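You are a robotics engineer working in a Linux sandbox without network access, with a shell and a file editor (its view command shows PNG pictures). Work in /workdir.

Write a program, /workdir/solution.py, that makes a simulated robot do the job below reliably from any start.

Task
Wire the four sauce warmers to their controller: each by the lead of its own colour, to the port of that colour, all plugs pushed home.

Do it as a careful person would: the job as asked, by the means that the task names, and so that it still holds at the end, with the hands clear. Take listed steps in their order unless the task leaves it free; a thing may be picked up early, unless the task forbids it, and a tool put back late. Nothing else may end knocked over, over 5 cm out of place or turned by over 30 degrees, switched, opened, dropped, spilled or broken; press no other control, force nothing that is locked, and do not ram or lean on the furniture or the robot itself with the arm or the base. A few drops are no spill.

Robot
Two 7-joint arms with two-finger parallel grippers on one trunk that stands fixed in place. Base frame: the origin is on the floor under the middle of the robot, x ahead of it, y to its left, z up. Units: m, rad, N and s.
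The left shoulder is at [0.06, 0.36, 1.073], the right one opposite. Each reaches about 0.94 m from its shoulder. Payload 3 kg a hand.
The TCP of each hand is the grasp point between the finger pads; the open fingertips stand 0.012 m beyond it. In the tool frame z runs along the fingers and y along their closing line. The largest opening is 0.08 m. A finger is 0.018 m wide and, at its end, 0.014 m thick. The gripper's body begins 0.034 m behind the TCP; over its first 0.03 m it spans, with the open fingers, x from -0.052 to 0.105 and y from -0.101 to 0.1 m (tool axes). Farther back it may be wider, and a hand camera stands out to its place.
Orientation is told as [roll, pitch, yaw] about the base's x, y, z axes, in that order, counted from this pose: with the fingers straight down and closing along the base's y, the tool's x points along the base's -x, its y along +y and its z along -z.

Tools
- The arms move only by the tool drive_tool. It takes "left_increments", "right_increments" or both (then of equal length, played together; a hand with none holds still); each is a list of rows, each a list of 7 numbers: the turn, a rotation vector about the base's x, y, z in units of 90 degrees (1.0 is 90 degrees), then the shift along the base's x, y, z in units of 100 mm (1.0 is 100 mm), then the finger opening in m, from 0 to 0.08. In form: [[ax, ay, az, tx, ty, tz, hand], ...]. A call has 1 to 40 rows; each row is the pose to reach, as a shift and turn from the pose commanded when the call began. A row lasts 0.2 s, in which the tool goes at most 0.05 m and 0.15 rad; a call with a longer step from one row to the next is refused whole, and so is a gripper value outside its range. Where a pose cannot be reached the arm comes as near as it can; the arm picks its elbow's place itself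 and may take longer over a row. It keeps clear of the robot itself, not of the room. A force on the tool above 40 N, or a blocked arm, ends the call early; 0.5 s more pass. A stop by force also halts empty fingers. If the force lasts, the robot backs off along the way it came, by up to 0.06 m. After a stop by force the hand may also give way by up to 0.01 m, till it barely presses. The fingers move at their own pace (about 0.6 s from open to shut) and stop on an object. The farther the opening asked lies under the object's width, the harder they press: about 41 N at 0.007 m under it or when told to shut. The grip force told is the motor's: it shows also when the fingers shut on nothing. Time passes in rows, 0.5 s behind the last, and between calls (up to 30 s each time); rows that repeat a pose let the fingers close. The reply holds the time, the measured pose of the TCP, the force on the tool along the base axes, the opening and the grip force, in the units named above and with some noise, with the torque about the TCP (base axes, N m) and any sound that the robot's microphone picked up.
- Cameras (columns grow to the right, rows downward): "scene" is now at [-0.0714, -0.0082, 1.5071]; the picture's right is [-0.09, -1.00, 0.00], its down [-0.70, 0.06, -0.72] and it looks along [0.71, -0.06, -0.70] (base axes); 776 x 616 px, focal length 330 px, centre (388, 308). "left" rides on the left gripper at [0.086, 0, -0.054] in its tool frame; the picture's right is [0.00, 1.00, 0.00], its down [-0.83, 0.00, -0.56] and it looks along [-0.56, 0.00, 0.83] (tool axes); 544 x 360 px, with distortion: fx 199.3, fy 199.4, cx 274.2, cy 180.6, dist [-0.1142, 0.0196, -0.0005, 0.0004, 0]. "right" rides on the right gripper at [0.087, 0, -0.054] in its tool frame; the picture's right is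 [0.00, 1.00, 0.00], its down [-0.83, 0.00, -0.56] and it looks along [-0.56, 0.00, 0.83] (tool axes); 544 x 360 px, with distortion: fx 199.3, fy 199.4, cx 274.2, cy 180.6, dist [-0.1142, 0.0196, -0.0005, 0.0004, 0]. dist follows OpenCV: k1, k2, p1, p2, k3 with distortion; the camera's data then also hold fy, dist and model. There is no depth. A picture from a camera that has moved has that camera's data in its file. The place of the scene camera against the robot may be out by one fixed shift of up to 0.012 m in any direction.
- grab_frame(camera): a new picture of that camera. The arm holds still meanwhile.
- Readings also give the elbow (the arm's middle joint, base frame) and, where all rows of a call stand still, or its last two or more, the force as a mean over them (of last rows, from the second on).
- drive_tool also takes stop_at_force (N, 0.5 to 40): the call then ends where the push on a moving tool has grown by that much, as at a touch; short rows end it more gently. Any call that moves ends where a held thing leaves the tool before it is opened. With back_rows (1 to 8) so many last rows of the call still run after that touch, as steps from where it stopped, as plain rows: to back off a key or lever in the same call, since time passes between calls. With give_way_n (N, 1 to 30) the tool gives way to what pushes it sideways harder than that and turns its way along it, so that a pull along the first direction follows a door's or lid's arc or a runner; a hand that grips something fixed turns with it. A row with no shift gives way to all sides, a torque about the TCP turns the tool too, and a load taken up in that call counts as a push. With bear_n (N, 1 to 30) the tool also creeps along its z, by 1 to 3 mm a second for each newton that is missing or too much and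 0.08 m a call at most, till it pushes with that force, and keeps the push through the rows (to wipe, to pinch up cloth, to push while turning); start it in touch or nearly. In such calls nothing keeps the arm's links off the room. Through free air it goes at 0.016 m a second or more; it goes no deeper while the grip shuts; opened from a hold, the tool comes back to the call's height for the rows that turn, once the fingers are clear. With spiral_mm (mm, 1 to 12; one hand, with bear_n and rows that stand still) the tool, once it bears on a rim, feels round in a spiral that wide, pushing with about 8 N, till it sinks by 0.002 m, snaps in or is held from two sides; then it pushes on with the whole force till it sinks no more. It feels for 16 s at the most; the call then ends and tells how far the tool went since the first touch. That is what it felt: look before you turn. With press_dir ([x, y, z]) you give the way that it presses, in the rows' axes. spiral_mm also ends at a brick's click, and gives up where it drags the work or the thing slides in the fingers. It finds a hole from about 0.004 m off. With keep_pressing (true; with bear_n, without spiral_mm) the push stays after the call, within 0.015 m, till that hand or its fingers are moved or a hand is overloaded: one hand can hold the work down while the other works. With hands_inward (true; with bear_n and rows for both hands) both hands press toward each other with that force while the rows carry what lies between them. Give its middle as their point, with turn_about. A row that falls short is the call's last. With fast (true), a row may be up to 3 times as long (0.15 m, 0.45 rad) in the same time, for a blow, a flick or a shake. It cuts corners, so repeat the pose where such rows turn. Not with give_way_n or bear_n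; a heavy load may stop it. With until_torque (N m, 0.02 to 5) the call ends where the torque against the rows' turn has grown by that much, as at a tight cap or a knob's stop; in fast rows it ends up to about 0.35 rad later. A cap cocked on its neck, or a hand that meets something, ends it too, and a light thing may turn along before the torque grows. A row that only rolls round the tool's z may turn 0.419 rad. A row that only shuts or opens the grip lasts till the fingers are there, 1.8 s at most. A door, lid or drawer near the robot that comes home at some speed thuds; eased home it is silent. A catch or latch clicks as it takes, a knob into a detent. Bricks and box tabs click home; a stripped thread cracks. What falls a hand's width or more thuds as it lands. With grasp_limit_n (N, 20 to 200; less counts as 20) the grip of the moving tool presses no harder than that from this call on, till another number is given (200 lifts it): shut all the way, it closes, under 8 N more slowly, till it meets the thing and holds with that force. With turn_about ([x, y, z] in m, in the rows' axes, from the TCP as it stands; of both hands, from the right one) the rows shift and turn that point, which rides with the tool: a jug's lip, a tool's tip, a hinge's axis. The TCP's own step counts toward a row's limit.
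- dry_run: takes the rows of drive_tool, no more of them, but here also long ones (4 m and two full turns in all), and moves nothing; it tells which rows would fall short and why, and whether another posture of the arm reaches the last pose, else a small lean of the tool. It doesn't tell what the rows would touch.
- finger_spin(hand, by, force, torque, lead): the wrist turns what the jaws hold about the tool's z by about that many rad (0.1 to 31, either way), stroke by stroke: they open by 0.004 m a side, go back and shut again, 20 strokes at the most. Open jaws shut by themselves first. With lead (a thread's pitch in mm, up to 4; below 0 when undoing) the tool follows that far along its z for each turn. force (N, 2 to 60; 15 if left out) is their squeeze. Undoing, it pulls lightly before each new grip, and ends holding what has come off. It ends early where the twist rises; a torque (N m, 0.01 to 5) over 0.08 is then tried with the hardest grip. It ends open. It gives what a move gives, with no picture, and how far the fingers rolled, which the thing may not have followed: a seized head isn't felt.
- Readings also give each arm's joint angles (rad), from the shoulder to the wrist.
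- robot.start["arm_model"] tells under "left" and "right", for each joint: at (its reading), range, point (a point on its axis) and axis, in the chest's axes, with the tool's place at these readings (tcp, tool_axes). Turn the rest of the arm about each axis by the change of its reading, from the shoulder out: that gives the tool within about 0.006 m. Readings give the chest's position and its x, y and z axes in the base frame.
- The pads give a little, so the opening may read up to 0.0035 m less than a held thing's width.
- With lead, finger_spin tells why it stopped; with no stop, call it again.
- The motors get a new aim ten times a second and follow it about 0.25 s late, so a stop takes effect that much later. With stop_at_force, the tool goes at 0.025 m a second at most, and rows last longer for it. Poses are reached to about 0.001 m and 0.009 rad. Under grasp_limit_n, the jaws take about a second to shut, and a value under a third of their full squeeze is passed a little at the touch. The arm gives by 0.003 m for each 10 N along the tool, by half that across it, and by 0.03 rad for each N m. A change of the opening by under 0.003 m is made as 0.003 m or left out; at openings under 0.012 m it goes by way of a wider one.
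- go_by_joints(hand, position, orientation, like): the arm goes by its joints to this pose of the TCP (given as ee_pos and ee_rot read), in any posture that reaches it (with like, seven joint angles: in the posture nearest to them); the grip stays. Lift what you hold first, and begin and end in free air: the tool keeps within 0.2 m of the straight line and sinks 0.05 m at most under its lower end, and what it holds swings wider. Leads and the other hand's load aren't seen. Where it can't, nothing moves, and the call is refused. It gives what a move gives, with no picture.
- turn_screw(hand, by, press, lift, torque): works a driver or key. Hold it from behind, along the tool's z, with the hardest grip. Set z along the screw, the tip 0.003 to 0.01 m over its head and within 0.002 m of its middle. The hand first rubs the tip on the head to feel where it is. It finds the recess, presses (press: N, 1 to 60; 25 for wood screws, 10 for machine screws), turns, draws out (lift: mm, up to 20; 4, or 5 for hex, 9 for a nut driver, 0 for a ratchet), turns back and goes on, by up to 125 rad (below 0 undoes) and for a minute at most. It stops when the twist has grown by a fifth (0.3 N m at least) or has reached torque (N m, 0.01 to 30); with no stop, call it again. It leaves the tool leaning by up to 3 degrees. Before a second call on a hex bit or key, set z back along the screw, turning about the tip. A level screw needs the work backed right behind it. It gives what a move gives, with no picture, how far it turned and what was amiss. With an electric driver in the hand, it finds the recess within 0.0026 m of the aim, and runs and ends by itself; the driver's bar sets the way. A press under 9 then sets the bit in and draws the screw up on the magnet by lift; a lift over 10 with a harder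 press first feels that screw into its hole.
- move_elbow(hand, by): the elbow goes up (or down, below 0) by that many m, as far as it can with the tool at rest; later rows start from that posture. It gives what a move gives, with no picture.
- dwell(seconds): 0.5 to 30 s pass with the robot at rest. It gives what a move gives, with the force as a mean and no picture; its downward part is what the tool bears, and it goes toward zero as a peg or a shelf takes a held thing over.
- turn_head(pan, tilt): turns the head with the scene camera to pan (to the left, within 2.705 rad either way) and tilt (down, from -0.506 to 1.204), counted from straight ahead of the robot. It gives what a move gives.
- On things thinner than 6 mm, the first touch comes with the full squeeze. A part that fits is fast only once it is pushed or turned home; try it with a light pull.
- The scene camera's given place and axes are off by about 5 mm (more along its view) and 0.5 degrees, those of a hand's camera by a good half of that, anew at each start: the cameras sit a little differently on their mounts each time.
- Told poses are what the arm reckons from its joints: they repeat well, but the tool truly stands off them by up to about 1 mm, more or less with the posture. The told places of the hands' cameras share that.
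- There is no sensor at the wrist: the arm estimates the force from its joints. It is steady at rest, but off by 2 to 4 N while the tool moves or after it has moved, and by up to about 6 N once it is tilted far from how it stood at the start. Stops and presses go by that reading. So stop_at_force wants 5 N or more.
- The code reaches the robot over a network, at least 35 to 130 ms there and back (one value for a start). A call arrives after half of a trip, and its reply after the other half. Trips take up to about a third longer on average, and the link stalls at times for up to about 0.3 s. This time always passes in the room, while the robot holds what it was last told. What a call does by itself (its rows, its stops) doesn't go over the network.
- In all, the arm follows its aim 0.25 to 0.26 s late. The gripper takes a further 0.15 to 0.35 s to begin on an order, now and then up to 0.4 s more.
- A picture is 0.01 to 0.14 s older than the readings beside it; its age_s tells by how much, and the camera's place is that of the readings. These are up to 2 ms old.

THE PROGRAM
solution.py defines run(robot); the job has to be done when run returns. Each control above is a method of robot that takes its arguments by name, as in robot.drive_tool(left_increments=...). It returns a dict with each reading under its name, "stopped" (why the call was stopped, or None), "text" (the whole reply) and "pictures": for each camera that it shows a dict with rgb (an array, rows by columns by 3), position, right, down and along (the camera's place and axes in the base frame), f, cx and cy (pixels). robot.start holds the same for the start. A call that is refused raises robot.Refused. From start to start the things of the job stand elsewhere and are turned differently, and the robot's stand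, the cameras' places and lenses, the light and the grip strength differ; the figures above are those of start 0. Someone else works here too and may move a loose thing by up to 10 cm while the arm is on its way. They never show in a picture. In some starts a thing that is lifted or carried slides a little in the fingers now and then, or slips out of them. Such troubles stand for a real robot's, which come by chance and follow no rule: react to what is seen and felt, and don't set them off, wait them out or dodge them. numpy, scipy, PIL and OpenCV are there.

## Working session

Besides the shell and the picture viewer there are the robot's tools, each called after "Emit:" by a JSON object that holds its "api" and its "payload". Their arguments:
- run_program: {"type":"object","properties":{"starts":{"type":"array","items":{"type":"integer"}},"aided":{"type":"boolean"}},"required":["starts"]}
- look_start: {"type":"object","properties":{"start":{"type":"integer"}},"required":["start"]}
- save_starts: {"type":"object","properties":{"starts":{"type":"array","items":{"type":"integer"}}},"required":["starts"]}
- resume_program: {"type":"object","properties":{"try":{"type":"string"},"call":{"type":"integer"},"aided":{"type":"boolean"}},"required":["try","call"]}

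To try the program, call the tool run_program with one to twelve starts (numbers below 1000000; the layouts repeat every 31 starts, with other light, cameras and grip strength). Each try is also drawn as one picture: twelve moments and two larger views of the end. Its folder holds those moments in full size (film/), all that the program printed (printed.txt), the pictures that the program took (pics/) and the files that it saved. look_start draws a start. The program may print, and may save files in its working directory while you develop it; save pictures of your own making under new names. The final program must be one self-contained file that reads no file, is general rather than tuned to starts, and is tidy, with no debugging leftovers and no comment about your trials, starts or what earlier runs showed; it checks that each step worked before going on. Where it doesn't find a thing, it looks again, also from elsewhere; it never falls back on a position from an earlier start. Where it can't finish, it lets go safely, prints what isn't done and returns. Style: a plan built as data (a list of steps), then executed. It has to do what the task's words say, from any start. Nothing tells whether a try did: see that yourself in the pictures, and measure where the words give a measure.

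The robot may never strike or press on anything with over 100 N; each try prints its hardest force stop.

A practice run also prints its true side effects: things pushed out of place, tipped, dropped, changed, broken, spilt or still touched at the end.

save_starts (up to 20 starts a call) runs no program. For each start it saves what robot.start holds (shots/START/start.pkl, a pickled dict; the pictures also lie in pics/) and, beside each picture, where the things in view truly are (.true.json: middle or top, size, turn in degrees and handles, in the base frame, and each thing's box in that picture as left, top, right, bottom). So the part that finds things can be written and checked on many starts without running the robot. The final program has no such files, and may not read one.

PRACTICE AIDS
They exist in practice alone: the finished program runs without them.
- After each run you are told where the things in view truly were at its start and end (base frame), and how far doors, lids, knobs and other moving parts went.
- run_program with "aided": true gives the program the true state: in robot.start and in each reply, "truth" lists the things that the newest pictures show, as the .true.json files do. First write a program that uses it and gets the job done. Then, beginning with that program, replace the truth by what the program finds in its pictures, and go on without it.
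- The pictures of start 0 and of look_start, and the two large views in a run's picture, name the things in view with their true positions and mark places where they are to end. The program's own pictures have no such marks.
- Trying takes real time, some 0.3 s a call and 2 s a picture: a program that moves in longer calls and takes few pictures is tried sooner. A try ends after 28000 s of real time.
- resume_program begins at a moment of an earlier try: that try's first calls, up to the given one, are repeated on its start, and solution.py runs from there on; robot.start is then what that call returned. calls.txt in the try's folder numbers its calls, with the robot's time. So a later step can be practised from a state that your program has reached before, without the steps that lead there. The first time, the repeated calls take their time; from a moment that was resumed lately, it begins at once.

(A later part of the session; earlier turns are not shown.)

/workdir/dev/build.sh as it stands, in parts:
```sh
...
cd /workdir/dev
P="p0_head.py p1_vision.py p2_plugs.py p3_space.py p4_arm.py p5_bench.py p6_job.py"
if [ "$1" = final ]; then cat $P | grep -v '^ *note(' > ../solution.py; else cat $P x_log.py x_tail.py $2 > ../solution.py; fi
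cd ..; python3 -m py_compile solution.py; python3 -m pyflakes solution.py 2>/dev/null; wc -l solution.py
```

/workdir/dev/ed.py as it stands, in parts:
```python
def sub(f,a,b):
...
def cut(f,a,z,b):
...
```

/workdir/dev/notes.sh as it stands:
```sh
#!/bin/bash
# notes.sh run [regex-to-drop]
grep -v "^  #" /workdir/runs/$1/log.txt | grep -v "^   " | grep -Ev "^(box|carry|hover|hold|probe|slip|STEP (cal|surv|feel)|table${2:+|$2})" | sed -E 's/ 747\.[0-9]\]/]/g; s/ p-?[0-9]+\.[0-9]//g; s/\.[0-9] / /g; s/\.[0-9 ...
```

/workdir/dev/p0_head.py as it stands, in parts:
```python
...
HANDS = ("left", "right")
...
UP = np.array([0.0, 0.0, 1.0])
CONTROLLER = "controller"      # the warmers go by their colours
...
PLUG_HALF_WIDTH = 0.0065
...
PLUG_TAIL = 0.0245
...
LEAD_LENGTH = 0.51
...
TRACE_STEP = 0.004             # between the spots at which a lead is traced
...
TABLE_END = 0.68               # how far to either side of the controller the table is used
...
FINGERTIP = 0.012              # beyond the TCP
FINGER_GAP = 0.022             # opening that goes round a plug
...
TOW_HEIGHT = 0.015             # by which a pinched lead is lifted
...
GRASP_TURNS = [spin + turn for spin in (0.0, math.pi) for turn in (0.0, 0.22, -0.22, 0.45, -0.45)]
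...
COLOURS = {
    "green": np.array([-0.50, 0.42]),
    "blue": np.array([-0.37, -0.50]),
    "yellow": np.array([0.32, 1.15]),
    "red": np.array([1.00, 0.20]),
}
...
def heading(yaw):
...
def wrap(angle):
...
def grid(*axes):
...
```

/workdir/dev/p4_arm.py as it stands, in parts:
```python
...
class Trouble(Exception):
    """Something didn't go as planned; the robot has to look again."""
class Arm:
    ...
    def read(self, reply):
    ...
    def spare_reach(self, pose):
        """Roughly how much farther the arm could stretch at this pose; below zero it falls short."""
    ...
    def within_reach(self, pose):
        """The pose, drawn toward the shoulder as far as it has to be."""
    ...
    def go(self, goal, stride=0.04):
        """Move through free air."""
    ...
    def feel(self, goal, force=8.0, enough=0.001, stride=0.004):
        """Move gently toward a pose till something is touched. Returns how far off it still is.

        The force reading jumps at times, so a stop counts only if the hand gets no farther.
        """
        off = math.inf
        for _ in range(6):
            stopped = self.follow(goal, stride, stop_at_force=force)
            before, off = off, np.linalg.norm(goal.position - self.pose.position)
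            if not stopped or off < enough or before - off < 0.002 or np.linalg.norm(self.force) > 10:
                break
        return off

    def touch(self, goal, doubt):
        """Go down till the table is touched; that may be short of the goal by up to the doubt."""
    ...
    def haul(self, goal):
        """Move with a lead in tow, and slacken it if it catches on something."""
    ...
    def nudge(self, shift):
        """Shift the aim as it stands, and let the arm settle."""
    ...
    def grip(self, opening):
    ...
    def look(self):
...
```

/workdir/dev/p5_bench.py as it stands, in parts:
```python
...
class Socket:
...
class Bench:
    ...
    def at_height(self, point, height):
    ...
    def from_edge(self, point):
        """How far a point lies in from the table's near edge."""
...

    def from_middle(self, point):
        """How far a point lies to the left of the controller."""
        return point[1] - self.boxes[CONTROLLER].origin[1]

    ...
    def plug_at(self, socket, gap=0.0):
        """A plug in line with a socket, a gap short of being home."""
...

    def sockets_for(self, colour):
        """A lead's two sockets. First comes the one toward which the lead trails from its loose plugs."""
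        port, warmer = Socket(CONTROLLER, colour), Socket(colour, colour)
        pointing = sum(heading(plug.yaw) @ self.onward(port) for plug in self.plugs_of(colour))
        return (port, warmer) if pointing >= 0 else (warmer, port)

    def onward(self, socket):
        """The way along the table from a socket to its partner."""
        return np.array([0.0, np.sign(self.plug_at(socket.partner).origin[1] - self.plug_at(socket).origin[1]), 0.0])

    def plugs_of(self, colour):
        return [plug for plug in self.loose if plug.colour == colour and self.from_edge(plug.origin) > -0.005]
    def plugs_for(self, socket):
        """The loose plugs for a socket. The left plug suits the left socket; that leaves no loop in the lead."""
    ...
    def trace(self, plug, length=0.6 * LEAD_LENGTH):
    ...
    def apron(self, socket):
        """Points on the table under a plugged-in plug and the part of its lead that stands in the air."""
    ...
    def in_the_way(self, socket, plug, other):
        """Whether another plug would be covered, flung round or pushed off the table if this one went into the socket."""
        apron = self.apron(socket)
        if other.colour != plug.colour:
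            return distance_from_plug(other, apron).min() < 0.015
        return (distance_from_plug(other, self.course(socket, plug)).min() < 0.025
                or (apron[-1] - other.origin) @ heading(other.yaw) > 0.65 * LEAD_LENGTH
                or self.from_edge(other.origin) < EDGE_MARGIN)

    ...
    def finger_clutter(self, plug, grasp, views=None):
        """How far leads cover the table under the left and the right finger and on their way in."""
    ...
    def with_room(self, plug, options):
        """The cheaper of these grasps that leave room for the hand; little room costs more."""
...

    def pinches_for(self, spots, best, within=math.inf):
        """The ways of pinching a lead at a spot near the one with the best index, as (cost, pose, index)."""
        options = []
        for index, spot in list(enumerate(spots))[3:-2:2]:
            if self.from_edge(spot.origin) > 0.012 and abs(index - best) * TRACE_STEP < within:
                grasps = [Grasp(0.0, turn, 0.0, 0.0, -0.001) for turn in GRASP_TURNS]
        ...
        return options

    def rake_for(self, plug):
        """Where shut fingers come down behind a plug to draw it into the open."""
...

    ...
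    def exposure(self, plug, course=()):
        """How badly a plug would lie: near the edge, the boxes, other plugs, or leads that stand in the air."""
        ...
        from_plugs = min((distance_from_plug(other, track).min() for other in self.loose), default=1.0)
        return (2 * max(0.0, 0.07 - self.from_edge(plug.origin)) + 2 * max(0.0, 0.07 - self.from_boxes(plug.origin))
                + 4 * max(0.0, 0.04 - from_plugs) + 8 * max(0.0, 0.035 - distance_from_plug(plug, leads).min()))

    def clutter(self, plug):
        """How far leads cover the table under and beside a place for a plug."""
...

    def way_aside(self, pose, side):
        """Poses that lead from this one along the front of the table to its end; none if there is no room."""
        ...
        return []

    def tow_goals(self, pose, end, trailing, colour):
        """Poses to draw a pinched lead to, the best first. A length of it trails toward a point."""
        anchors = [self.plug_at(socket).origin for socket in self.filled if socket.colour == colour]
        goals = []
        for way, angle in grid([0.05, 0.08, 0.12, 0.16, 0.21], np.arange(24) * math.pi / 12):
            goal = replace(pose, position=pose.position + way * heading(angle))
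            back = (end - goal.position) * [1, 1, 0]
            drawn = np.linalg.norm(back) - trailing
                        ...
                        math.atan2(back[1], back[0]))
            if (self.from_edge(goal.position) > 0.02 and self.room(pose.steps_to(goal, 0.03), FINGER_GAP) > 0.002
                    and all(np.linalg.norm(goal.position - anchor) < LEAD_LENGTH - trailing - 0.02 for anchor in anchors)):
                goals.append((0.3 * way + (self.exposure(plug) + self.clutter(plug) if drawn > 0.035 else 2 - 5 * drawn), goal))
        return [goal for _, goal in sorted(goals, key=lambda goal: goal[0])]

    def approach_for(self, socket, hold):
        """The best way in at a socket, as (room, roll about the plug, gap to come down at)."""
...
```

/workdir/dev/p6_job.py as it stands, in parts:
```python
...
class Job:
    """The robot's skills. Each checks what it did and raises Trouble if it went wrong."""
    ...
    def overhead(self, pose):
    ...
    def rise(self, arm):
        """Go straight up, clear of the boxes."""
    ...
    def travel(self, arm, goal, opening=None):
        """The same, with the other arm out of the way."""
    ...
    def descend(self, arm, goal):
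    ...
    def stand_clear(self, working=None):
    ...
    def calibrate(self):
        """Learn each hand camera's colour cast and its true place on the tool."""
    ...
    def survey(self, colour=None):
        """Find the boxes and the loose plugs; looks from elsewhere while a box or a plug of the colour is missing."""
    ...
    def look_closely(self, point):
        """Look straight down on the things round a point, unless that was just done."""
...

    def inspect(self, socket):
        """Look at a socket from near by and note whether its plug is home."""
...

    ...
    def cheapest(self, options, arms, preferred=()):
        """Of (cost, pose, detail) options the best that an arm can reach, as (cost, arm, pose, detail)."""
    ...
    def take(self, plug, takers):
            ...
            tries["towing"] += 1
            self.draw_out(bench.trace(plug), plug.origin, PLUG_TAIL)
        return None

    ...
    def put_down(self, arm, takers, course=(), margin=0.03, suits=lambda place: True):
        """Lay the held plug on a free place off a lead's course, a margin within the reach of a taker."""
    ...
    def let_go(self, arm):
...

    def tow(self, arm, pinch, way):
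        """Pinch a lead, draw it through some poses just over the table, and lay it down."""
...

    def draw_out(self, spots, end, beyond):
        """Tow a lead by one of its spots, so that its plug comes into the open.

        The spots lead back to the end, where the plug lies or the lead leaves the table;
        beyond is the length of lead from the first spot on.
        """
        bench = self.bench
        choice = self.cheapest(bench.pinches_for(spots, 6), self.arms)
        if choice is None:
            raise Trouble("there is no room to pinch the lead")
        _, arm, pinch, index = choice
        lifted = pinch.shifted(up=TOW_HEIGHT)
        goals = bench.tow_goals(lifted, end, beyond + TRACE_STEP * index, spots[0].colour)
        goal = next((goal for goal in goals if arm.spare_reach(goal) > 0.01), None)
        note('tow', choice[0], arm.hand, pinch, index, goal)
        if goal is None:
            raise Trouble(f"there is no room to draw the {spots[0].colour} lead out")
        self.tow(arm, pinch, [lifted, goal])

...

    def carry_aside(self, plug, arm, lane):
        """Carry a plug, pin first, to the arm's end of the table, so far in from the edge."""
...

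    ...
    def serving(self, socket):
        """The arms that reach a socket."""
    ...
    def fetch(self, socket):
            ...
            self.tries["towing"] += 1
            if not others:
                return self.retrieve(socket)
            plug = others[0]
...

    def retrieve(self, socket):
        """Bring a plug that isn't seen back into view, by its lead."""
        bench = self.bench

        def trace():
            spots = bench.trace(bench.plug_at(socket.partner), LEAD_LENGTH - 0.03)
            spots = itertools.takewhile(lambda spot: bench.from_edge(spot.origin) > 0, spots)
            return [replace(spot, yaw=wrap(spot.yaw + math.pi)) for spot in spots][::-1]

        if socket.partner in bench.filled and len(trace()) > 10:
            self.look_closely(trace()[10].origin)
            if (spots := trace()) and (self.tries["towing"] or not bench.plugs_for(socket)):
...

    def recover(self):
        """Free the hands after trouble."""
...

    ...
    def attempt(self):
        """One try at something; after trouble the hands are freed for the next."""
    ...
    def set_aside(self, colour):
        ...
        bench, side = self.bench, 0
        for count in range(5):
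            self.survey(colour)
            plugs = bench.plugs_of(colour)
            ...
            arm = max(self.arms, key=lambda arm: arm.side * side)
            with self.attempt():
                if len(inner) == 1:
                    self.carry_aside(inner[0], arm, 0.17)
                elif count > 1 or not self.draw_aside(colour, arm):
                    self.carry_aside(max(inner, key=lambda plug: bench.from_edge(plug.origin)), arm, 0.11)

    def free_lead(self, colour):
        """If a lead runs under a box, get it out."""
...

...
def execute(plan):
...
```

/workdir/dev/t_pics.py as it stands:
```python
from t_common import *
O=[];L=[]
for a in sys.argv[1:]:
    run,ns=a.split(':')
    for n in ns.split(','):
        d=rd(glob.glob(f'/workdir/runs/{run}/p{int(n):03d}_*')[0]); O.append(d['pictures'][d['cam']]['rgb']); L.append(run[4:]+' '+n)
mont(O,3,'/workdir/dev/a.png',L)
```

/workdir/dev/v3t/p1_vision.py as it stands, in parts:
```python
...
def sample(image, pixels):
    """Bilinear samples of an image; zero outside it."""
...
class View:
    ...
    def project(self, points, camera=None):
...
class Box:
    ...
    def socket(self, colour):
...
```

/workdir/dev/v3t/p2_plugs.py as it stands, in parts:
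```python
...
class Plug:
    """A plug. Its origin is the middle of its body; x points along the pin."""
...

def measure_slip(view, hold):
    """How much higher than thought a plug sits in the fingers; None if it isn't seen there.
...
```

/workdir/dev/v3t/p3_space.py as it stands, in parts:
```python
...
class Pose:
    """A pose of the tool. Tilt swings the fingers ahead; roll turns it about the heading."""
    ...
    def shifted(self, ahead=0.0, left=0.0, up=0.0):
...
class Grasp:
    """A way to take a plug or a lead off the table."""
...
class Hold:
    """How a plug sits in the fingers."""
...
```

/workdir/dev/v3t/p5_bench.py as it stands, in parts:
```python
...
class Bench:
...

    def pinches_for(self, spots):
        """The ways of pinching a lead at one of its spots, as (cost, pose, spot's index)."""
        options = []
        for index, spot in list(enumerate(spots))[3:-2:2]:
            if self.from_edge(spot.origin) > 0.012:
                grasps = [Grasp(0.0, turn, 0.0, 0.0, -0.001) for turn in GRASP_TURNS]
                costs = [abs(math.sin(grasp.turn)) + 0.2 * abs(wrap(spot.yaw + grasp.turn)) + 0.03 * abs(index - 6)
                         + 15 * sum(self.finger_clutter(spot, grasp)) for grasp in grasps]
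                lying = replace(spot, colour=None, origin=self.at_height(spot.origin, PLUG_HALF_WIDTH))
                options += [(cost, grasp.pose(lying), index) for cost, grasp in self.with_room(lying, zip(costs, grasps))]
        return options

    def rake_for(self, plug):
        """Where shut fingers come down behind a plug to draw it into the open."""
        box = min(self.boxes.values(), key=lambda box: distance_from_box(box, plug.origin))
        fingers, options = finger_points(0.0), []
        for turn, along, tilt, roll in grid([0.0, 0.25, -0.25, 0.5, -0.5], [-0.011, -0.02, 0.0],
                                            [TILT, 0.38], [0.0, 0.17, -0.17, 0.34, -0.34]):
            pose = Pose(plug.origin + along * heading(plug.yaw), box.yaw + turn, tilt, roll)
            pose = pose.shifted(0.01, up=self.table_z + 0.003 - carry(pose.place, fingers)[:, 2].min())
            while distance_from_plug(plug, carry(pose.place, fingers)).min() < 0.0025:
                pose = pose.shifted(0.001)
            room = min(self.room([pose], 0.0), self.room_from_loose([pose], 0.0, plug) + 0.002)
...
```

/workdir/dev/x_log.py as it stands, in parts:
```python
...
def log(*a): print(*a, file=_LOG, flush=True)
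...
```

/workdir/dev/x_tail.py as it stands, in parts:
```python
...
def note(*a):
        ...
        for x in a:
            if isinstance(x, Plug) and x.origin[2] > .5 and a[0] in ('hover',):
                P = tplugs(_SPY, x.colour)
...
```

View /workdir/dev/a.png

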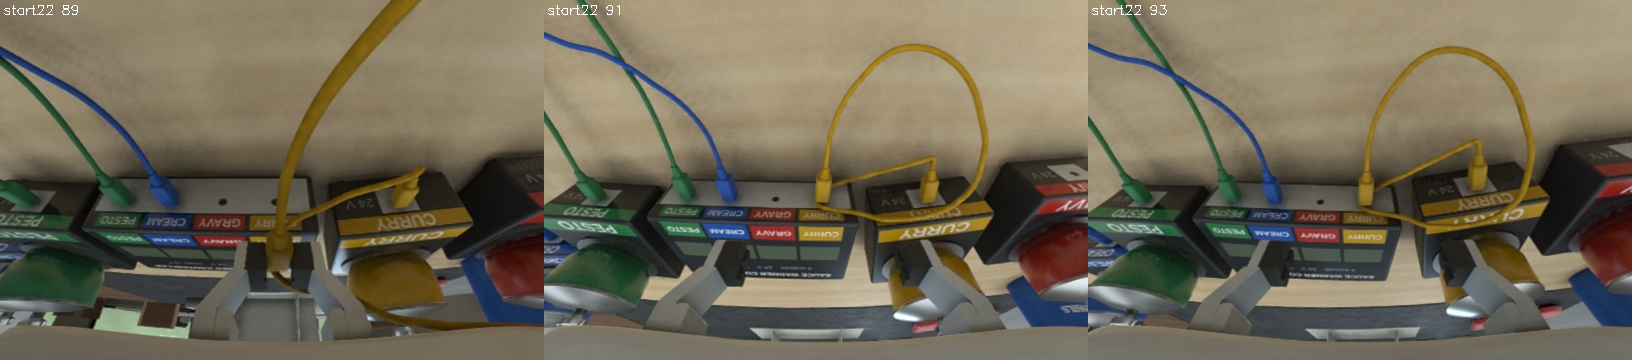

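```bash
cd /workdir/dev && mkdir -p v4 && cp p*.py v4/ && cat ed.py && cat > t_tmp.py <<'E'
from ed import *
# ---- bench
cut('p5_bench.py','    def sockets_for(self, colour):','    def onward(','''    def sockets_for(self, colour):
        """A lead's two sockets. The warmer comes first if the lead lies in front of it."""
        port, warmer = Socket(CONTROLLER, colour), Socket(colour, colour)
        ways = [abs(plug.origin[1] - self.boxes[colour].origin[1]) for plug in self.plugs_of(colour)]
        return (warmer, port) if ways and sum(ways) < 0.22 * len(ways) and self.is_inner(colour) else (port, warmer)

    def side_of(self, colour):
        """1 if the warmer of this colour stands to the left of the controller, else -1."""
        return np.sign(self.from_middle(self.boxes[colour].origin))

''')
sub('p5_bench.py',' and self.is_inner(colour) else',' else')
sub('p5_bench.py','''covered, flung round or pushed off the table''','''covered or pushed off the table''')
sub('p5_bench.py','> 0.65 * LEAD_LENGTH\n','> 0.06\n')
cut('p5_bench.py','    def pinches_for(','    def rake_for(','''    def pinches_for(self, spots):
        """The ways of pinching a lead, best close behind its plug, as (cost, pose, index of the spot)."""
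        options = []
        for index, spot in list(enumerate(spots))[3:-2:2]:
            if self.from_edge(spot.origin) > 0.012:
                grasps = [Grasp(0.0, turn, 0.0, 0.0, -0.001) for turn in GRASP_TURNS]
                costs = [abs(math.sin(grasp.turn)) + 0.2 * abs(wrap(spot.yaw + grasp.turn)) + 0.03 * abs(index - 6)
                         + 15 * sum(self.finger_clutter(spot, grasp)) for grasp in grasps]
                lying = replace(spot, colour=None, origin=self.at_height(spot.origin, PLUG_HALF_WIDTH))
                options += [(cost, grasp.pose(lying), index) for cost, grasp in self.with_room(lying, zip(costs, grasps))]
        return options

    def ring_for(self, socket):
        """Where shut fingers enclose the lead of a seated plug, in the slot behind their pads."""
        plug, options = self.plug_at(socket), []
        for back, turn in grid([0.026, 0.032, 0.04], [0.0, 0.15, -0.15, 0.3, -0.3]):
            pose = Pose(self.at_height(plug.origin - back * heading(plug.yaw), 0.0167), plug.yaw + turn, 0.38)
            room = self.room([pose, pose.shifted(up=0.025), pose.shifted(up=0.055)], FINGER_GAP, socket)
            options.append((20 * back + abs(turn) + 200 * max(0.0, 0.002 - room), pose))
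        return min(options, key=lambda option: option[0])[1]

''')
cut('p5_bench.py','    def way_aside(','    def tow_goals(','''    def way_along(self, socket):
        """Poses that run from a seated plug along its lead: up, out over the table, down, and off the lead's end."""
        plug, side = self.plug_at(socket), self.side_of(socket.colour)

        def pose(way, lane, height):
            point = plug.origin + [0.0, side * min(way, TABLE_END + 0.04 - side * self.from_middle(plug.origin)), 0.0]
            point[0] += lane - self.from_edge(point)
            return Pose(self.at_height(point, height), -side * min(1.35, 5 * way), 0.0)

        for lane in (0.13, 0.115, 0.1, 0.085):
            way = [pose(0.06, 0.05, 0.2), pose(0.31, lane, 0.22), pose(0.43, lane, 0.1), pose(0.46, lane, 0.035),
                   pose(0.55, lane, 0.035)]
            if self.room(way[2:], 2 * FINGER_GAP) > 0.005:
                break
        return way

''')
cut('p5_bench.py','    def tow_goals(','        goals = []','''    def tow_goals(self, pose, plug, trailing):
        """Poses to draw a pinched lead to, the best first. A length of it trails to a plug."""
        anchors = [self.plug_at(socket).origin for socket in self.filled if socket.colour == plug.colour]
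''')
cut('p5_bench.py','            back = (end - goal.position)','            if (self.from_edge(goal','''            back = (plug.origin - goal.position) * [1, 1, 0]
            drawn = np.linalg.norm(back) - trailing
            place = Plug(plug.colour, plug.origin - drawn * back / np.linalg.norm(back), math.atan2(back[1], back[0]))
''')
sub('p5_bench.py','''                goals.append((0.3 * way + (self.exposure(plug) + self.clutter(plug) if drawn > 0.035 else 2 - 5 * drawn), goal))
''','''                cost = self.exposure(place) + self.clutter(place) if drawn > 0.035 else 2 - 5 * drawn
                goals.append((cost + 0.3 * way, goal))
''')
# ---- job
sub('p6_job.py','self.draw_out(bench.trace(plug), plug.origin, PLUG_TAIL)','self.tow(plug)')
cut('p6_job.py','    def tow(self, arm, pinch, way):','    def carry_aside(','''    def tow(self, plug):
        """Pinch a lead and draw it along just over the table, so that its plug comes into the open."""
        bench = self.bench
        choice = self.cheapest(bench.pinches_for(bench.trace(plug)), self.arms)
        if choice is None:
            raise Trouble(f"there is no room to pinch the {plug.colour} lead")
        _, arm, pinch, index = choice
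        lifted = pinch.shifted(up=TOW_HEIGHT)
        goals = bench.tow_goals(lifted, plug, PLUG_TAIL + TRACE_STEP * index)
        goal = next((goal for goal in goals if arm.spare_reach(goal) > 0.01), None)
        note('tow', choice[0], arm.hand, pinch, index, goal)
        if goal is None:
            raise Trouble(f"there is no room to draw the {plug.colour} lead out")
        self.travel(arm, pinch, FINGER_GAP)
        if not arm.touch(pinch, 0.005):
            raise Trouble("the fingers met something beside the lead")
        arm.nudge(0.0007 * UP)
        arm.grip(0.0)
        note('pinched', arm.opening, arm.pose.position * 1000)
        try:
            if not 0.001 < arm.opening < 0.0045:
                raise Trouble("the fingers didn't shut on the lead")
            arm.haul(lifted)
            arm.haul(goal)
            arm.feel(goal.at_height(pinch.position[2] + 0.004))
        finally:
            self.let_go(arm)

    def enclose(self, arm, ring):
        """Shut the fingers round a lead. If the pads pinch it instead, it droops and is bent up a little."""
        self.travel(arm, ring, FINGER_GAP)
        for _ in range(3):
            self.descend(arm, ring)
            arm.grip(0.0)
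            note('ring', ring, arm.opening)
            if arm.opening < 0.001:
                return
            arm.feel(ring.shifted(0.002, up=0.008), 6.0)
            arm.grip(FINGER_GAP)
        raise Trouble("the fingers didn't get round the lead")

    def run_along(self, socket):
        """Run the fingers along the lead of a seated plug; that lifts its other plug onto the open table."""
        ring = self.bench.ring_for(socket)
        *way, end = self.bench.way_along(socket)
        arm = max(self.arms, key=lambda arm: arm.spare_reach(end))
        note('run along', socket, self.bench.room([ring], FINGER_GAP, socket), end)
        self.enclose(arm, ring)
        start = ring.shifted(-0.06, up=0.02)
        try:
            for pose in (start, *way):
                arm.haul(arm.within_reach(pose))
        except Trouble:
            arm.go(self.overhead(arm.pose), 0.02)
            arm.go(self.overhead(start), 0.02)
            arm.feel(start)
            arm.feel(ring)
            raise
        finally:
            arm.grip(2 * FINGER_GAP)
        arm.haul(arm.within_reach(end))

''')
cut('p6_job.py','    def retrieve(self, socket):','    def recover(','''    def retrieve(self, socket):
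        """Get at a plug that is hidden or hangs over the edge, from the seated end of its lead."""
        bench = self.bench
        if socket.partner not in bench.filled:
            raise Trouble(f"found no loose {socket.colour} plug to take")
        self.inspect(socket)
        self.inspect(socket.partner)
        if socket.partner in bench.filled and socket not in bench.filled:
            self.run_along(socket.partner)

''')
cut('p6_job.py','            with self.attempt():\n                if len(inner) == 1:','    def free_lead(','''            with self.attempt():
                far = max(inner, key=lambda plug: bench.from_edge(plug.origin))
                self.carry_aside(far, arm, 0.11 if len(inner) > 1 else 0.17)

''')
sub('p6_job.py','for count in range(5):\n            self.survey(colour)','for _ in range(6):\n            self.survey(colour)')
E
python3 t_tmp.py && ./build.sh dev && grep -n "def sockets_for" -A8 p5_bench.py
```

```text
def sub(f,a,b):
    s=open(f).read(); assert s.count(a)==1,(f,a[:80],s.count(a)); open(f,'w').write(s.replace(a,b))
def cut(f,a,z,b):
    s=open(f).read(); assert s.count(a)==1,(f,a,s.count(a)); i=s.index(a); j=s.index(z,i+1); open(f,'w').write(s[:i]+b+s[j:])
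2090 solution.py
53:    def sockets_for(self, colour):
54-        """A lead's two sockets. The warmer comes first if the lead lies in front of it."""
55-        port, warmer = Socket(CONTROLLER, colour), Socket(colour, colour)
56-        ways = [abs(plug.origin[1] - self.boxes[colour].origin[1]) for plug in self.plugs_of(colour)]
57-        return (warmer, port) if ways and sum(ways) < 0.22 * len(ways) else (port, warmer)
58-
59-    def side_of(self, colour):
60-        """1 if the warmer of this colour stands to the left of the controller, else -1."""
61-        return np.sign(self.from_middle(self.boxes[colour].origin))
```

```bash
cd /workdir/dev && cat > t_tmp.py <<'E'
from ed import *
sub('p5_bench.py','(apron[-1] - other.origin) @ heading(other.yaw) > 0.06','(apron[-1] - other.origin) @ heading(plug.yaw) > 0.06')
sub('p5_bench.py','2 * max(0.0, 0.07 - self.from_edge(plug.origin))','2 * max(0.0, 0.095 - self.from_edge(plug.origin))')
E
python3 t_tmp.py; cat > e_res.py <<'E'

def resumed_job(spy):
    start = dict(spy.start); start['pictures'] = {}
    for h in HANDS:
        rep = spy.grab_frame(camera=h); pics = {**start['pictures'], **rep['pictures']}; start.update(rep); start['pictures'] = pics
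    spy.start = start; spy.last.update(start)
    job = Job(spy); b = job.bench
    for arm in job.arms: job.rise(arm)
    job.stand_clear(); job.calibrate(); job.survey(); job.surveyed = False
    T = [t for h in HANDS for t in spy.grab_frame(camera=h)['truth']]
    b.filled = {s for c in COLOURS for s in (Socket(CONTROLLER, c), Socket(c, c))
                if any(t['name'] == c + ' plug' and np.linalg.norm(t['centre'] - b.plug_at(s).origin) < 0.012 for t in T)}
    b.home = set(b.filled); b.felt_home = set(b.filled); log('filled', *map(str, b.filled))
    return job
E
cat > e_conn.py <<'E'

def _run(spy):
    job = resumed_job(spy); b = job.bench
    execute([(job.connect, s.partner) for s in list(b.filled) if s.partner not in b.filled] + [(job.stand_clear,)])
    print('home', len(b.home))
E
cat e_res.py e_conn.py > e_tmp.py; ./build.sh dev e_tmp.py; grep "seat the yellow warmer" ../runs/022_start24/log.txt ../runs/022_start22/log.txt
```

```text
2109 solution.py
../runs/022_start24/log.txt:seat the yellow warmer 0.0014 True @268 p49
../runs/022_start24/log.txt:seat the yellow warmer 0.0019 True @669 p130
../runs/022_start22/log.txt:seat the yellow warmer 0.0017 True @334 p61
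```

Emit:
{"api": "resume_program", "payload": {"try": "022_start9", "call": 286, "aided": true}}

```text
start 9: the program ran to its end; ended at 1340 s after 298 calls; force stops 1, the hardest at 40 N; side effects: none; picture: runs/025_start9/film.png
truly, at the start (base frame, m): red lead middle [0.575, -0.273, 0.742]; red plug middle [0.617, -0.128, 0.746], turned -14.0 degrees; red plug middle [0.657, -0.146, 0.746], turned -17.0 degrees; yellow lead middle [0.7, 0.199, 0.743]; yellow plug middle [0.627, 0.068, 0.746], turned -136.0 degrees; yellow plug middle [0.668, 0.051, 0.746], turned 167.0 degrees; green lead middle [0.699, -0.206, 0.742]; green plug middle [0.671, -0.055, 0.746], turned 103.0 degrees; green plug middle [0.714, -0.061, 0.746], turned 64.0 degrees; blue lead middle [0.746, 0.3, 0.744]; blue plug middle [0.692, 0.157, 0.746], turned -90.0 degrees; blue plug middle [0.739, 0.151, 0.746], turned 148.0 degrees; pesto warmer middle [0.807, -0.142, 0.808], turned -91.0 degrees; curry warmer middle [0.839, 0.241, 0.808], turned -87.0 degrees; gravy warmer middle [0.828, 0.401, 0.808], turned -73.0 degrees; cream warmer middle [0.873, -0.308, 0.808], turned -103.0 degrees
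truly, at the end (base frame, m): red lead middle [0.644, -0.467, 0.743]; red plug middle [0.742, -0.553, 0.747], turned 122.0 degrees; red plug middle [0.78, -0.545, 0.746], turned -3.0 degrees; yellow lead middle [0.723, 0.465, 0.747]; yellow plug middle [0.75, 0.604, 0.746], turned -160.0 degrees; yellow plug middle [0.704, 0.585, 0.749], turned 122.0 degrees; green lead middle [0.631, -0.161, 0.754]; green plug middle [0.73, -0.142, 0.774], turned 78.0 degrees; green plug middle [0.762, -0.053, 0.774], turned 13.0 degrees; blue lead middle [0.737, -0.191, 0.767]; blue plug middle [0.753, -0.01, 0.774], turned -84.0 degrees; blue plug middle [0.828, -0.296, 0.773], turned 76.0 degrees; gravy warmer middle [0.828, 0.4, 0.808], turned -73.0 degrees
home 4
```

Emit:
{"api": "resume_program", "payload": {"try": "022_start22", "call": 334, "aided": true}}

```text
start 22: the program ran to its end; ended at 894 s after 115 calls; force stops 0; side effects: none; picture: runs/026_start22/film.png
truly, at the start (base frame, m): red lead middle [0.619, -0.157, 0.742]; red plug middle [0.602, -0.007, 0.746], turned -77.0 degrees; red plug middle [0.646, -0.008, 0.746], turned 2.0 degrees; yellow lead middle [0.63, 0.284, 0.744]; yellow plug middle [0.55, 0.158, 0.746], turned 7.0 degrees; yellow plug middle [0.588, 0.137, 0.746], turned -8.0 degrees; green lead middle [0.691, -0.294, 0.742]; green plug middle [0.659, -0.147, 0.746], turned -152.0 degrees; green plug middle [0.703, -0.144, 0.746], turned 3.0 degrees; blue lead middle [0.653, 0.268, 0.744]; blue plug middle [0.666, 0.116, 0.746], turned -82.0 degrees; blue plug middle [0.705, 0.13, 0.746], turned 54.0 degrees; gravy warmer middle [0.783, 0.328, 0.808], turned -85.0 degrees; curry warmer middle [0.812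, 0.175, 0.808], turned -83.0 degrees; pesto warmer middle [0.806, -0.193, 0.808], turned -95.0 degrees
truly, at the end (base frame, m): red lead middle [0.591, -0.577, 0.742]; red plug middle [0.56, -0.427, 0.746], turned -84.0 degrees; red plug middle [0.633, -0.43, 0.746], turned 0.0 degrees; yellow lead middle [0.623, 0.21, 0.767]; yellow plug middle [0.727, 0.06, 0.774], turned -92.0 degrees; yellow plug middle [0.731, 0.213, 0.774], turned 143.0 degrees; green lead middle [0.579, -0.135, 0.751]; green plug middle [0.723, -0.071, 0.774], turned 25.0 degrees; green plug middle [0.726, -0.185, 0.773], turned 4.0 degrees; blue lead middle [0.643, -0.193, 0.756]; blue plug middle [0.806, -0.333, 0.774], turned -91.0 degrees; blue plug middle [0.724, -0.028, 0.774], turned -92.0 degrees; gravy warmer middle [0.783, 0.328, 0.808], turned -85.0 degrees
home 6
```

```bash
cd /workdir/dev && for r in 025_start9 026_start22; do ./notes.sh $r 'STEP|straighten|take|pinned @|pinched' | cut -c1-150; done
```

```text
filled the blue port the green port the green warmer
seat the blue warmer None False @36 p17
seat the blue port 0.0006 True @40 p18
run along the blue port 0.0035 P[678. -524. 775.] y77 t0.00 r0.00 @40 p18
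ring P[734. 27. 757.] y-3 t0.38 r0.00 0.0000 @45 p18
haul stop [2. 3 -2] 0.0000 @48 p18
haul stop [-0 3 -0] 0.0439 @53 p18
haul stop [-0 4 0. ] 0.0439 @54 p18
TROUBLE the right hand or its lead is caught @55 p18
seat the blue warmer None False @70 p24
seat the blue port 0.0009 True @74 p25
run along the blue port 0.0016 P[678. -561. 775.] y77 t0.00 r0.00 @74 p25
ring P[730. -16. 757.] y-7 t0.38 r0.00 0.0016 @80 p25
ring P[730. -16. 757.] y-7 t0.38 r0.00 0.0000 @85 p25
haul stop [-0 -3 -2] 0.0000 @86 p25
fetch the blue warmer blue[683 -467 746] y202 | way @101 p28
TROUBLE the blue plug isn't properly in the fingers @117 p31
put blue[684. -391 746] y0 0.0000 0.0000 @117 p31
fetch the blue warmer blue[661 -358 746] y90 | way @130 p34
seat the blue warmer None False @178 p38
fetch the blue warmer blue[743 -298 746] y114 | way @186 p41
put blue[684. -301 746] y86 0.0000 0.0000 @194 p42
fetch the blue warmer blue[684 -301 746] y88 | way @207 p45
seat the blue warmer 0.0079 False @245 p49
seat the blue warmer 0.0065 False @273 p50
seat the blue warmer 0.0019 True @296 p51
filled the blue warmer the green warmer the green port the yellow warmer the blue port
seat the yellow port None False @36 p17
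seat the yellow warmer 0.0014 True @40 p18
run along the yellow warmer 0.0064 P[630. 713. 775.] y-77 t0.00 r0.00 @40 p18
ring P[709. 161. 757.] y8 t0.38 r0.00 0.0000 @45 p18
haul stop [1 -2 0] 0.0441 @52 p18
fetch the yellow port yellow[730 245 746] y194 | way @61 p21
rake P[763. 248. 760.] y5 t0.38 r0.17 -0.0195 @61 p21
TROUBLE there is no room behind the yellow plug @61 p21
fetch the yellow port yellow[731 246. 746] y193 | way @68 p24
TROUBLE there is no room to pinch the yellow lead @68 p24
fetch the yellow port yellow[735 247 746] y191 | way @75 p27
rake P[768. 252. 760.] y5 t0.38 r0.17 -0.0251 @75 p27
TROUBLE there is no room behind the yellow plug @75 p27
fetch the yellow port yellow[568 59 746] y13 | way @82 p30
seat the yellow port 0.0017 True @113 p34
```

```bash
cd /workdir/dev && grep -E "#(4[6-9]|5[0-9]|6[0-1]|8[6-9]|9[0-6]) " ../runs/025_start9/log.txt | sed -E "s/\{'stop_at_force': /{/" | cut -c1-200; echo; grep -E "#(4[6-9]|5[0-7]) " ../runs/026_start22/log.txt | sed -E "s/\{'stop_at_force': /{/"| cut -c1-200; python3 t_pics.py 025_start9:19,26,28 026_start22:19,20,21
```

```text
  #46 [734.6 6s] r4 [0.6742, 0.0307, 0.7764] [-0.004, -0.377, -0.059] F [0.9, -1.5, 0.0] op 0.0 {10.0}  
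  #47 [742.8 18s] r10 [0.5974, -0.0337, 0.9398] [0.007, 0.0, 0.3] F [-0.1, -1.6, -1.1] op 0.0 {10.0}  
  #48 [751.9 26s] r14 [0.6597, -0.2237, 0.9538] [0.001, 0.002, 1.117] F [2.0, 3.9, -2.4] op 0.0 {10.0} stopped in row 12 (right hand): the force on the tool changed by as much as was asked; the comman
  #49 [755.0 10s] r4 [0.6773, -0.2812, 0.9583] [-0.002, -0.004, 1.359] F [-0.3, 7.7, -5.8] op 0.0 {10.0}  
  #50 [762.4 21s] r9 [0.6777, -0.4087, 0.843] [-0.003, -0.003, 1.353] F [0.7, 0.9, 0.1] op 0.0 {10.0}  
  #51 [765.9 12s] r4 [0.6784, -0.4334, 0.7754] [0.002, 0.004, 1.346] F [-1.0, 0.3, 2.3] op 0.0 {10.0}  
  #52 [767.3 5s] r2 [0.6783, -0.4336, 0.7754] [0.002, 0.004, 1.346] F [-1.1, 0.2, 1.5] op 0.0442   
  #53 [771.7 14s] r5 [0.6782, -0.5134, 0.7743] [0.004, 0.002, 1.36] F [-0.7, 3.3, -0.2] op 0.0439 {10.0} stopped in row 5 (right hand): the force on the tool changed by as much as was asked; the comma
  #54 [773.1 3s] r1 [0.6787, -0.5153, 0.7742] [0.0, 0.001, 1.365] F [-0.3, 4.7, 0.0] op 0.0439 {10.0} stopped in row 1 (right hand): the force on the tool changed by as much as was asked; the commande
  #55 [774.0 3s] r2 [0.6782, -0.4914, 0.7757] [0.0, 0.0, 1.346] F [-1.6, -1.2, -1.3] op 0.0442   
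  #56 [776.8 12s] l7 [0.5995, 0.2026, 0.9805] [-0.003, 0.002, 0.002] F [1.1, 1.2, -1.1] op 0.0796   
  #57 pic 19 left
  #58 [778.9 7s] r6 [0.6783, -0.4899, 0.9101] [0.0, 0.0, 1.342] F [-1.1, 0.8, -1.0] op 0.0439   
  #59 [781.7 7s] r11 [0.5993, -0.202, 0.9803] [-0.005, -0.003, -0.003] F [1.1, -1.9, -0.6] op 0.0801   
  #60 pic 20 right
  #61 [786.0 11s] r5 [0.6204, -0.3992, 0.9792] [0.007, 0.005, 0.005] F [-0.9, 0.2, 0.3] op 0.0801   
  #86 [830.2 5s] r4 [0.7099, -0.0141, 0.7636] [-0.004, -0.377, -0.113] F [-0.5, -3.5, -2.5] op 0.0 {10.0} stopped in row 2 (right hand): the force on the tool changed by as much as was asked; the comm
  #87 [832.5 8s] r3 [0.6714, -0.0083, 0.7768] [0.007, -0.382, -0.115] F [1.5, -2.1, -0.2] op 0.0 {10.0}  
  #88 [840.7 23s] r10 [0.5977, -0.0709, 0.9393] [-0.002, 0.0, 0.3] F [0.5, -0.7, -3.5] op 0.0 {10.0}  
  #89 [851.8 30s] r14 [0.6785, -0.3211, 0.9598] [0.0, 0.004, 1.347] F [-0.1, 1.9, -1.6] op 0.0 {10.0}  
  #90 [859.2 17s] r9 [0.6774, -0.4412, 0.8403] [0.0, -0.007, 1.348] F [-0.1, 2.2, 0.2] op 0.0 {10.0}  
  #91 [862.6 11s] r4 [0.6779, -0.4707, 0.7754] [0.0, 0.0, 1.352] F [-0.5, -1.2, 0.1] op 0.0 {10.0}  
  #92 [864.2 4s] r2 [0.678, -0.4708, 0.7754] [0.0, 0.0, 1.352] F [-0.4, -1.2, 0.0] op 0.0439   
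  #93 [868.4 7s] r5 [0.678, -0.5612, 0.7744] [0.0, -0.002, 1.352] F [-0.4, 1.3, 0.6] op 0.0439 {10.0}  
  #94 [871.2 2s] l7 [0.5993, 0.2017, 0.9802] [0.0, 0.003, -0.003] F [-0.1, -0.5, -0.9] op 0.0796   
  #95 pic 26 left
  #96 [873.1 1s] r6 [0.6782, -0.5609, 0.9107] [0.0, 0.0, 1.352] F [-0.9, -0.3, 0.3] op 0.0439   

  #46 [745.0 6s] l4 [0.6496, 0.1522, 0.7765] [0.002, -0.384, 0.135] F [-0.4, -0.7, 0.3] op 0.0 {10.0}  
  #47 [753.8 20s] l11 [0.5508, 0.2245, 0.9399] [0.0, 0.004, -0.307] F [1.0, -0.4, -0.9] op 0.0 {10.0}  
  #48 [764.8 28s] l14 [0.6289, 0.4738, 0.9597] [-0.004, -0.002, -1.346] F [1.1, -3.3, -1.4] op 0.0 {10.0}  
  #49 [772.2 17s] l9 [0.63, 0.5944, 0.8405] [0.005, -0.004, -1.353] F [-0.5, -2.6, 0.6] op 0.0 {10.0}  
  #50 [775.6 8s] l4 [0.6304, 0.6247, 0.7748] [-0.004, -0.002, -1.352] F [-1.2, -0.7, 0.6] op 0.0 {10.0}  
  #51 [777.0 3s] l2 [0.6305, 0.6243, 0.7748] [-0.004, 0.005, -1.351] F [-0.2, -0.1, 0.4] op 0.0441   
  #52 [780.5 9s] l5 [0.6312, 0.6849, 0.7749] [-0.005, 0.003, -1.347] F [1.1, -2.9, 0.5] op 0.0441 {10.0} stopped in row 5 (left hand): the force on the tool changed by as much as was asked; the comman
  #53 [782.1 5s] l2 [0.6306, 0.7113, 0.7754] [0.005, 0.002, -1.344] F [2.2, -7.4, -0.2] op 0.0441 {10.0}  
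  #54 [784.1 5s] r7 [0.6002, -0.1989, 0.9801] [-0.002, 0.005, -0.002] F [-0.6, -0.7, -0.1] op 0.0801   
  #55 pic 19 right
  #56 [785.9 4s] l6 [0.6295, 0.712, 0.9086] [0.005, -0.005, -1.347] F [0.4, -6.0, -3.1] op 0.0441   
  #57 [789.4 9s] l13 [0.5994, 0.2016, 0.9814] [0.002, 0.005, -0.003] F [0.1, 0.0, -0.7] op 0.0801   
```

View /workdir/dev/a.png

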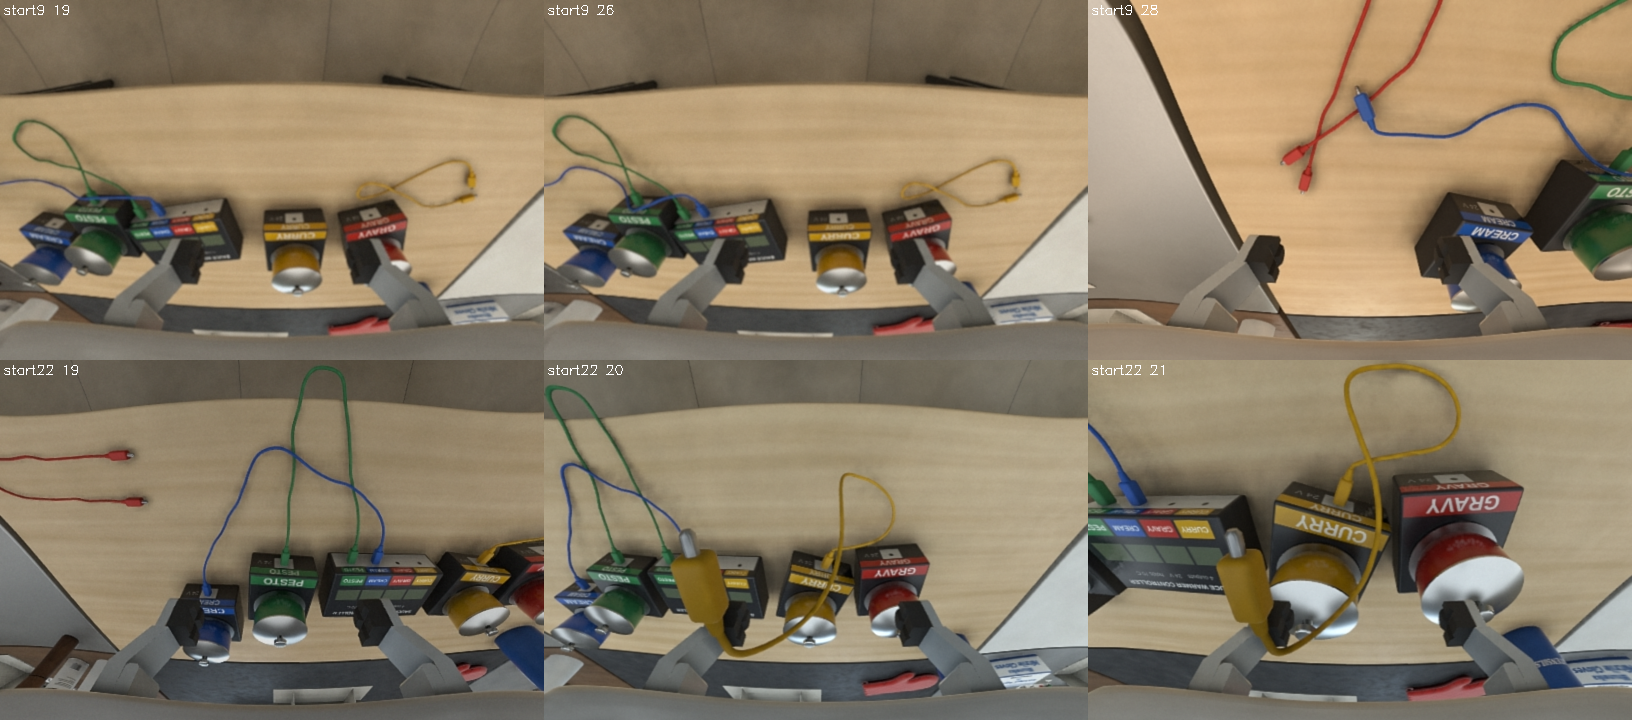

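```bash
cd /workdir/dev; sed -n 75,112p p1_vision.py; cat > t_tmp.py <<'E'
from ed import *
old=open('v4/p5_bench.py').read()
cut('p5_bench.py','    def ring_for(','    def rake_for(','')
cut('p5_bench.py','    def way_along(','    def approach_for(',old[old.index('    def tow_goals('):old.index('    def approach_for(')])
sub('p5_bench.py','''                goals.append((0.3 * way + (self.exposure(plug) + self.clutter(plug) if drawn > 0.035 else 2 - 5 * drawn), goal))
''','''                cost = self.exposure(plug) + self.clutter(plug) if drawn > 0.035 else 2 - 5 * drawn
                goals.append((cost + 0.3 * way, goal))
''')
cut('p5_bench.py','    def side_of(','    def onward(','')
sub('p5_bench.py','''    def from_middle(''','''    def at_edge(self, y):
        return self.at_height((-self.from_edge((0.0, y)), y), 0.0)

    def from_middle(''')
sub('p6_job.py','self.tow(plug)','self.draw_out(bench.trace(plug), plug.origin, PLUG_TAIL)')
cut('p6_job.py','    def tow(self, plug):','        self.travel(arm, pinch, FINGER_GAP)','''    def draw_out(self, spots, end, beyond):
        """Pinch a lead at one of its spots and tow it just over the table, so that its plug comes into the open.

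        The spots lead back to the end, where the plug lies or the lead gets out of sight;
        beyond is the length of lead from the first spot on.
        """
        bench = self.bench
        choice = self.cheapest(bench.pinches_for(spots), self.arms)
        if choice is None:
            raise Trouble("there is no room to pinch the lead")
        _, arm, pinch, index = choice
        lifted = pinch.shifted(up=TOW_HEIGHT)
        goals = bench.tow_goals(lifted, end, beyond + TRACE_STEP * index, spots[0].colour)
        goal = next((goal for goal in goals if arm.spare_reach(goal) > 0.01), None)
        note('tow', choice[0], arm.hand, pinch, index, goal)
        if goal is None:
            raise Trouble(f"there is no room to draw the {spots[0].colour} lead out")
''')
cut('p6_job.py','    def enclose(','    def carry_aside(','''    def take_hanging(self, colour, point):
        """Reach for a plug that hangs in front of the table, and bring it up. Returns the arm."""
        before = Pose(point, 0.0, REACHING_TILT).shifted(-0.09)
        choice = self.cheapest([(0.0, before, None)], self.arms)
        if choice is None:
            raise Trouble(f"the hanging {colour} plug is out of reach")
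        arm, views = choice[1], []
        self.travel(arm, before, 0.08)
        for left in (0.045, -0.045, 0.0):
            arm.go(before.shifted(left=left), 0.03)
            views.append(arm.look())
        point = find_hanging(views, colour, point, [0.04] * 3, 0.002)
        note('hanging near', Plug(colour, point, 0) if point is not None else None, arm.hand)
        if point is None:
            raise Trouble(f"the hanging {colour} plug isn't where it seemed to be")
        before = Pose(point - 0.002 * before.place[:3, 2], 0.0, REACHING_TILT).shifted(-0.07)
        try:
            arm.go(before, 0.02)
            arm.feel(before.shifted(0.07))
            arm.grip(0.0)
            note('caught', arm.opening)
            if arm.opening < 0.009:
                arm.grip(0.08)
                raise Trouble(f"the fingers missed the hanging {colour} plug")
            arm.hold = Hold(colour, -FINGERTIP * UP, 0.0, backward=True, sure=False)
        finally:
            arm.go(before.shifted(up=0.04 if arm.hold else 0.0), 0.01)
        arm.haul(self.overhead(before))
        arm.haul(replace(self.overhead(before), tilt=0.0))
        return arm

''')
sub('p6_job.py','''    def inspect(self, socket):''','''    def look_under_edge(self, colour):
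        """Where a plug of this colour hangs in front of the table; None if none does."""
        bench, views = self.bench, []
        for arm in self.arms:
            poses = [Pose(bench.at_edge(y * arm.side), 0.0, 0.0).shifted(-0.17, up=0.03) for y in (0.1, 0.3)]
            self.travel(arm, poses[0], 0.08)
            for pose in poses:
                arm.go(pose)
                views.append(arm.look())
            self.rise(arm)
        return find_hanging(views, colour, bench.at_edge(0.0) - [0.01, 0.0, 0.2], [0.06, 0.65, 0.2], 0.005)

    def inspect(self, socket):''')
cut('p6_job.py','    def retrieve(self, socket):','    def recover(','''    def retrieve(self, socket):
        """Get a plug back that hangs over the table's edge."""
        bench = self.bench
        point = self.look_under_edge(socket.colour)
        note('hanging', Plug(socket.colour, point, 0) if point is not None else None)
        if point is None:
            return self.uncover(socket)
        anchor = bench.plug_at(socket.partner).origin
        self.put_down(self.take_hanging(socket.colour, point), self.serving(socket), suits=lambda place: (
            socket.partner not in bench.filled or 0.18 < np.linalg.norm(place.origin - anchor) < 0.4))

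    def uncover(self, socket):
        """Follow a lead from its seated plug, and draw the other one out by it."""
        bench = self.bench

        def trace():
            spots = bench.trace(bench.plug_at(socket.partner), LEAD_LENGTH - 0.03)
            spots = itertools.takewhile(lambda spot: bench.from_edge(spot.origin) > 0, spots)
            return [replace(spot, yaw=wrap(spot.yaw + math.pi)) for spot in spots][::-1]

        if socket.partner in bench.filled and len(trace()) > 10:
            self.look_closely(trace()[10].origin)
            if (spots := trace()) and (self.tries["towing"] or not bench.plugs_for(socket)):
                return self.draw_out(spots, spots[0].origin, LEAD_LENGTH + PLUG_TAIL - TRACE_STEP * len(spots))
        if not bench.plugs_for(socket):
            raise Trouble(f"found no loose {socket.colour} plug")

''')
sub('p6_job.py','''            if not others:
                return self.retrieve(socket)''','''            if not others:
                return self.uncover(socket)''')
sub('p2_plugs.py','def measure_slip(','''def find_hanging(views, colour, middle, reach, step):
    """The middle of a plug in the air, within reach of a point each way; None unless two views show one."""
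    ways = [np.arange(-way, way, step) for way in reach]
    points = (middle + grid(*ways)).reshape(-1, len(ways[2]), 3)
    shown = []
    for view in views:
        blur = 0.005 * view.picture["f"] / np.linalg.norm((view.camera[:3, 3] - middle)[::2])
        shown.append(sample(cv2.GaussianBlur(view.maps[colour] * view.clear, (0, 0), blur), view.project(points)).ravel())
    second = np.sort(shown, axis=0)[-2]
    best = np.argmax(second + np.mean(shown, axis=0))
    note('   hang', second[best], np.array(shown)[:, best] * 100)
    return points.reshape(-1, 3)[best] if second[best] > 0.35 else None


def measure_slip(''')
sub('p0_head.py','TWIST = ','REACHING_TILT = 1.3            # for a plug that hangs in front of the table\nTWIST = ')
sub('x_tail.py',"x.origin[2] > .5 and a[0] in ('hover',)","x.origin[2] > .2 and a[0] in ('hover', 'hanging', 'hanging near')")
E
python3 t_tmp.py && ./build.sh dev e_tmp.py
```

```text
        """The same view with these convex solids masked out."""
        view = copy.copy(self)
        view.clear = self.clear.copy()
        for corners in solids:
            self.blank(view.clear, corners)
        return view

    def seen_from(self, tool):
        """The same view, as if the tool had stood in this frame."""
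        view = copy.copy(self)
        view.tool, view.camera = tool, tool @ self.eye.mount
        return view

    def project(self, points, camera=None):
        camera = self.camera if camera is None else camera
        local = (np.asarray(points) - camera[:3, 3]) @ camera[:3, :3]
        depth = np.maximum(local[..., 2], 1e-3)
        x, y = np.clip(local[..., 0] / depth, -4, 4), np.clip(local[..., 1] / depth, -4, 4)
        k1, k2, p1, p2, k3 = self.picture.get("dist", np.zeros(5))
        r2 = x * x + y * y
        radial = 1 + r2 * (k1 + r2 * (k2 + r2 * k3))
        u = x * radial + 2 * p1 * x * y + p2 * (r2 + 2 * x * x)
        v = y * radial + 2 * p2 * x * y + p1 * (r2 + 2 * y * y)
        fx, fy = self.picture["f"], self.picture.get("fy", self.picture["f"])
        return np.stack([fx * u + self.picture["cx"], fy * v + self.picture["cy"]], -1)

    def look_up(self, name, points):
        """A map's values at points in space, and whether the points are in view."""
        pixels = self.project(points)
        return sample(self.maps[name], pixels), sample(self.clear, pixels) > 0.99


def measure_cast(view, table_z):
    """The camera's colour cast, from the table top right ahead of it."""
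    x, y = view.camera[:2, 3]
    patch = grid(x + np.linspace(0.06, 0.17, 23), y + np.linspace(-0.2, 0.2, 41), [table_z])
    pixels = view.project(patch)
    chroma = [np.median(sample(np.ascontiguousarray(view.chroma[..., k]), pixels)) for k in (0, 1)]
2129 solution.py
```

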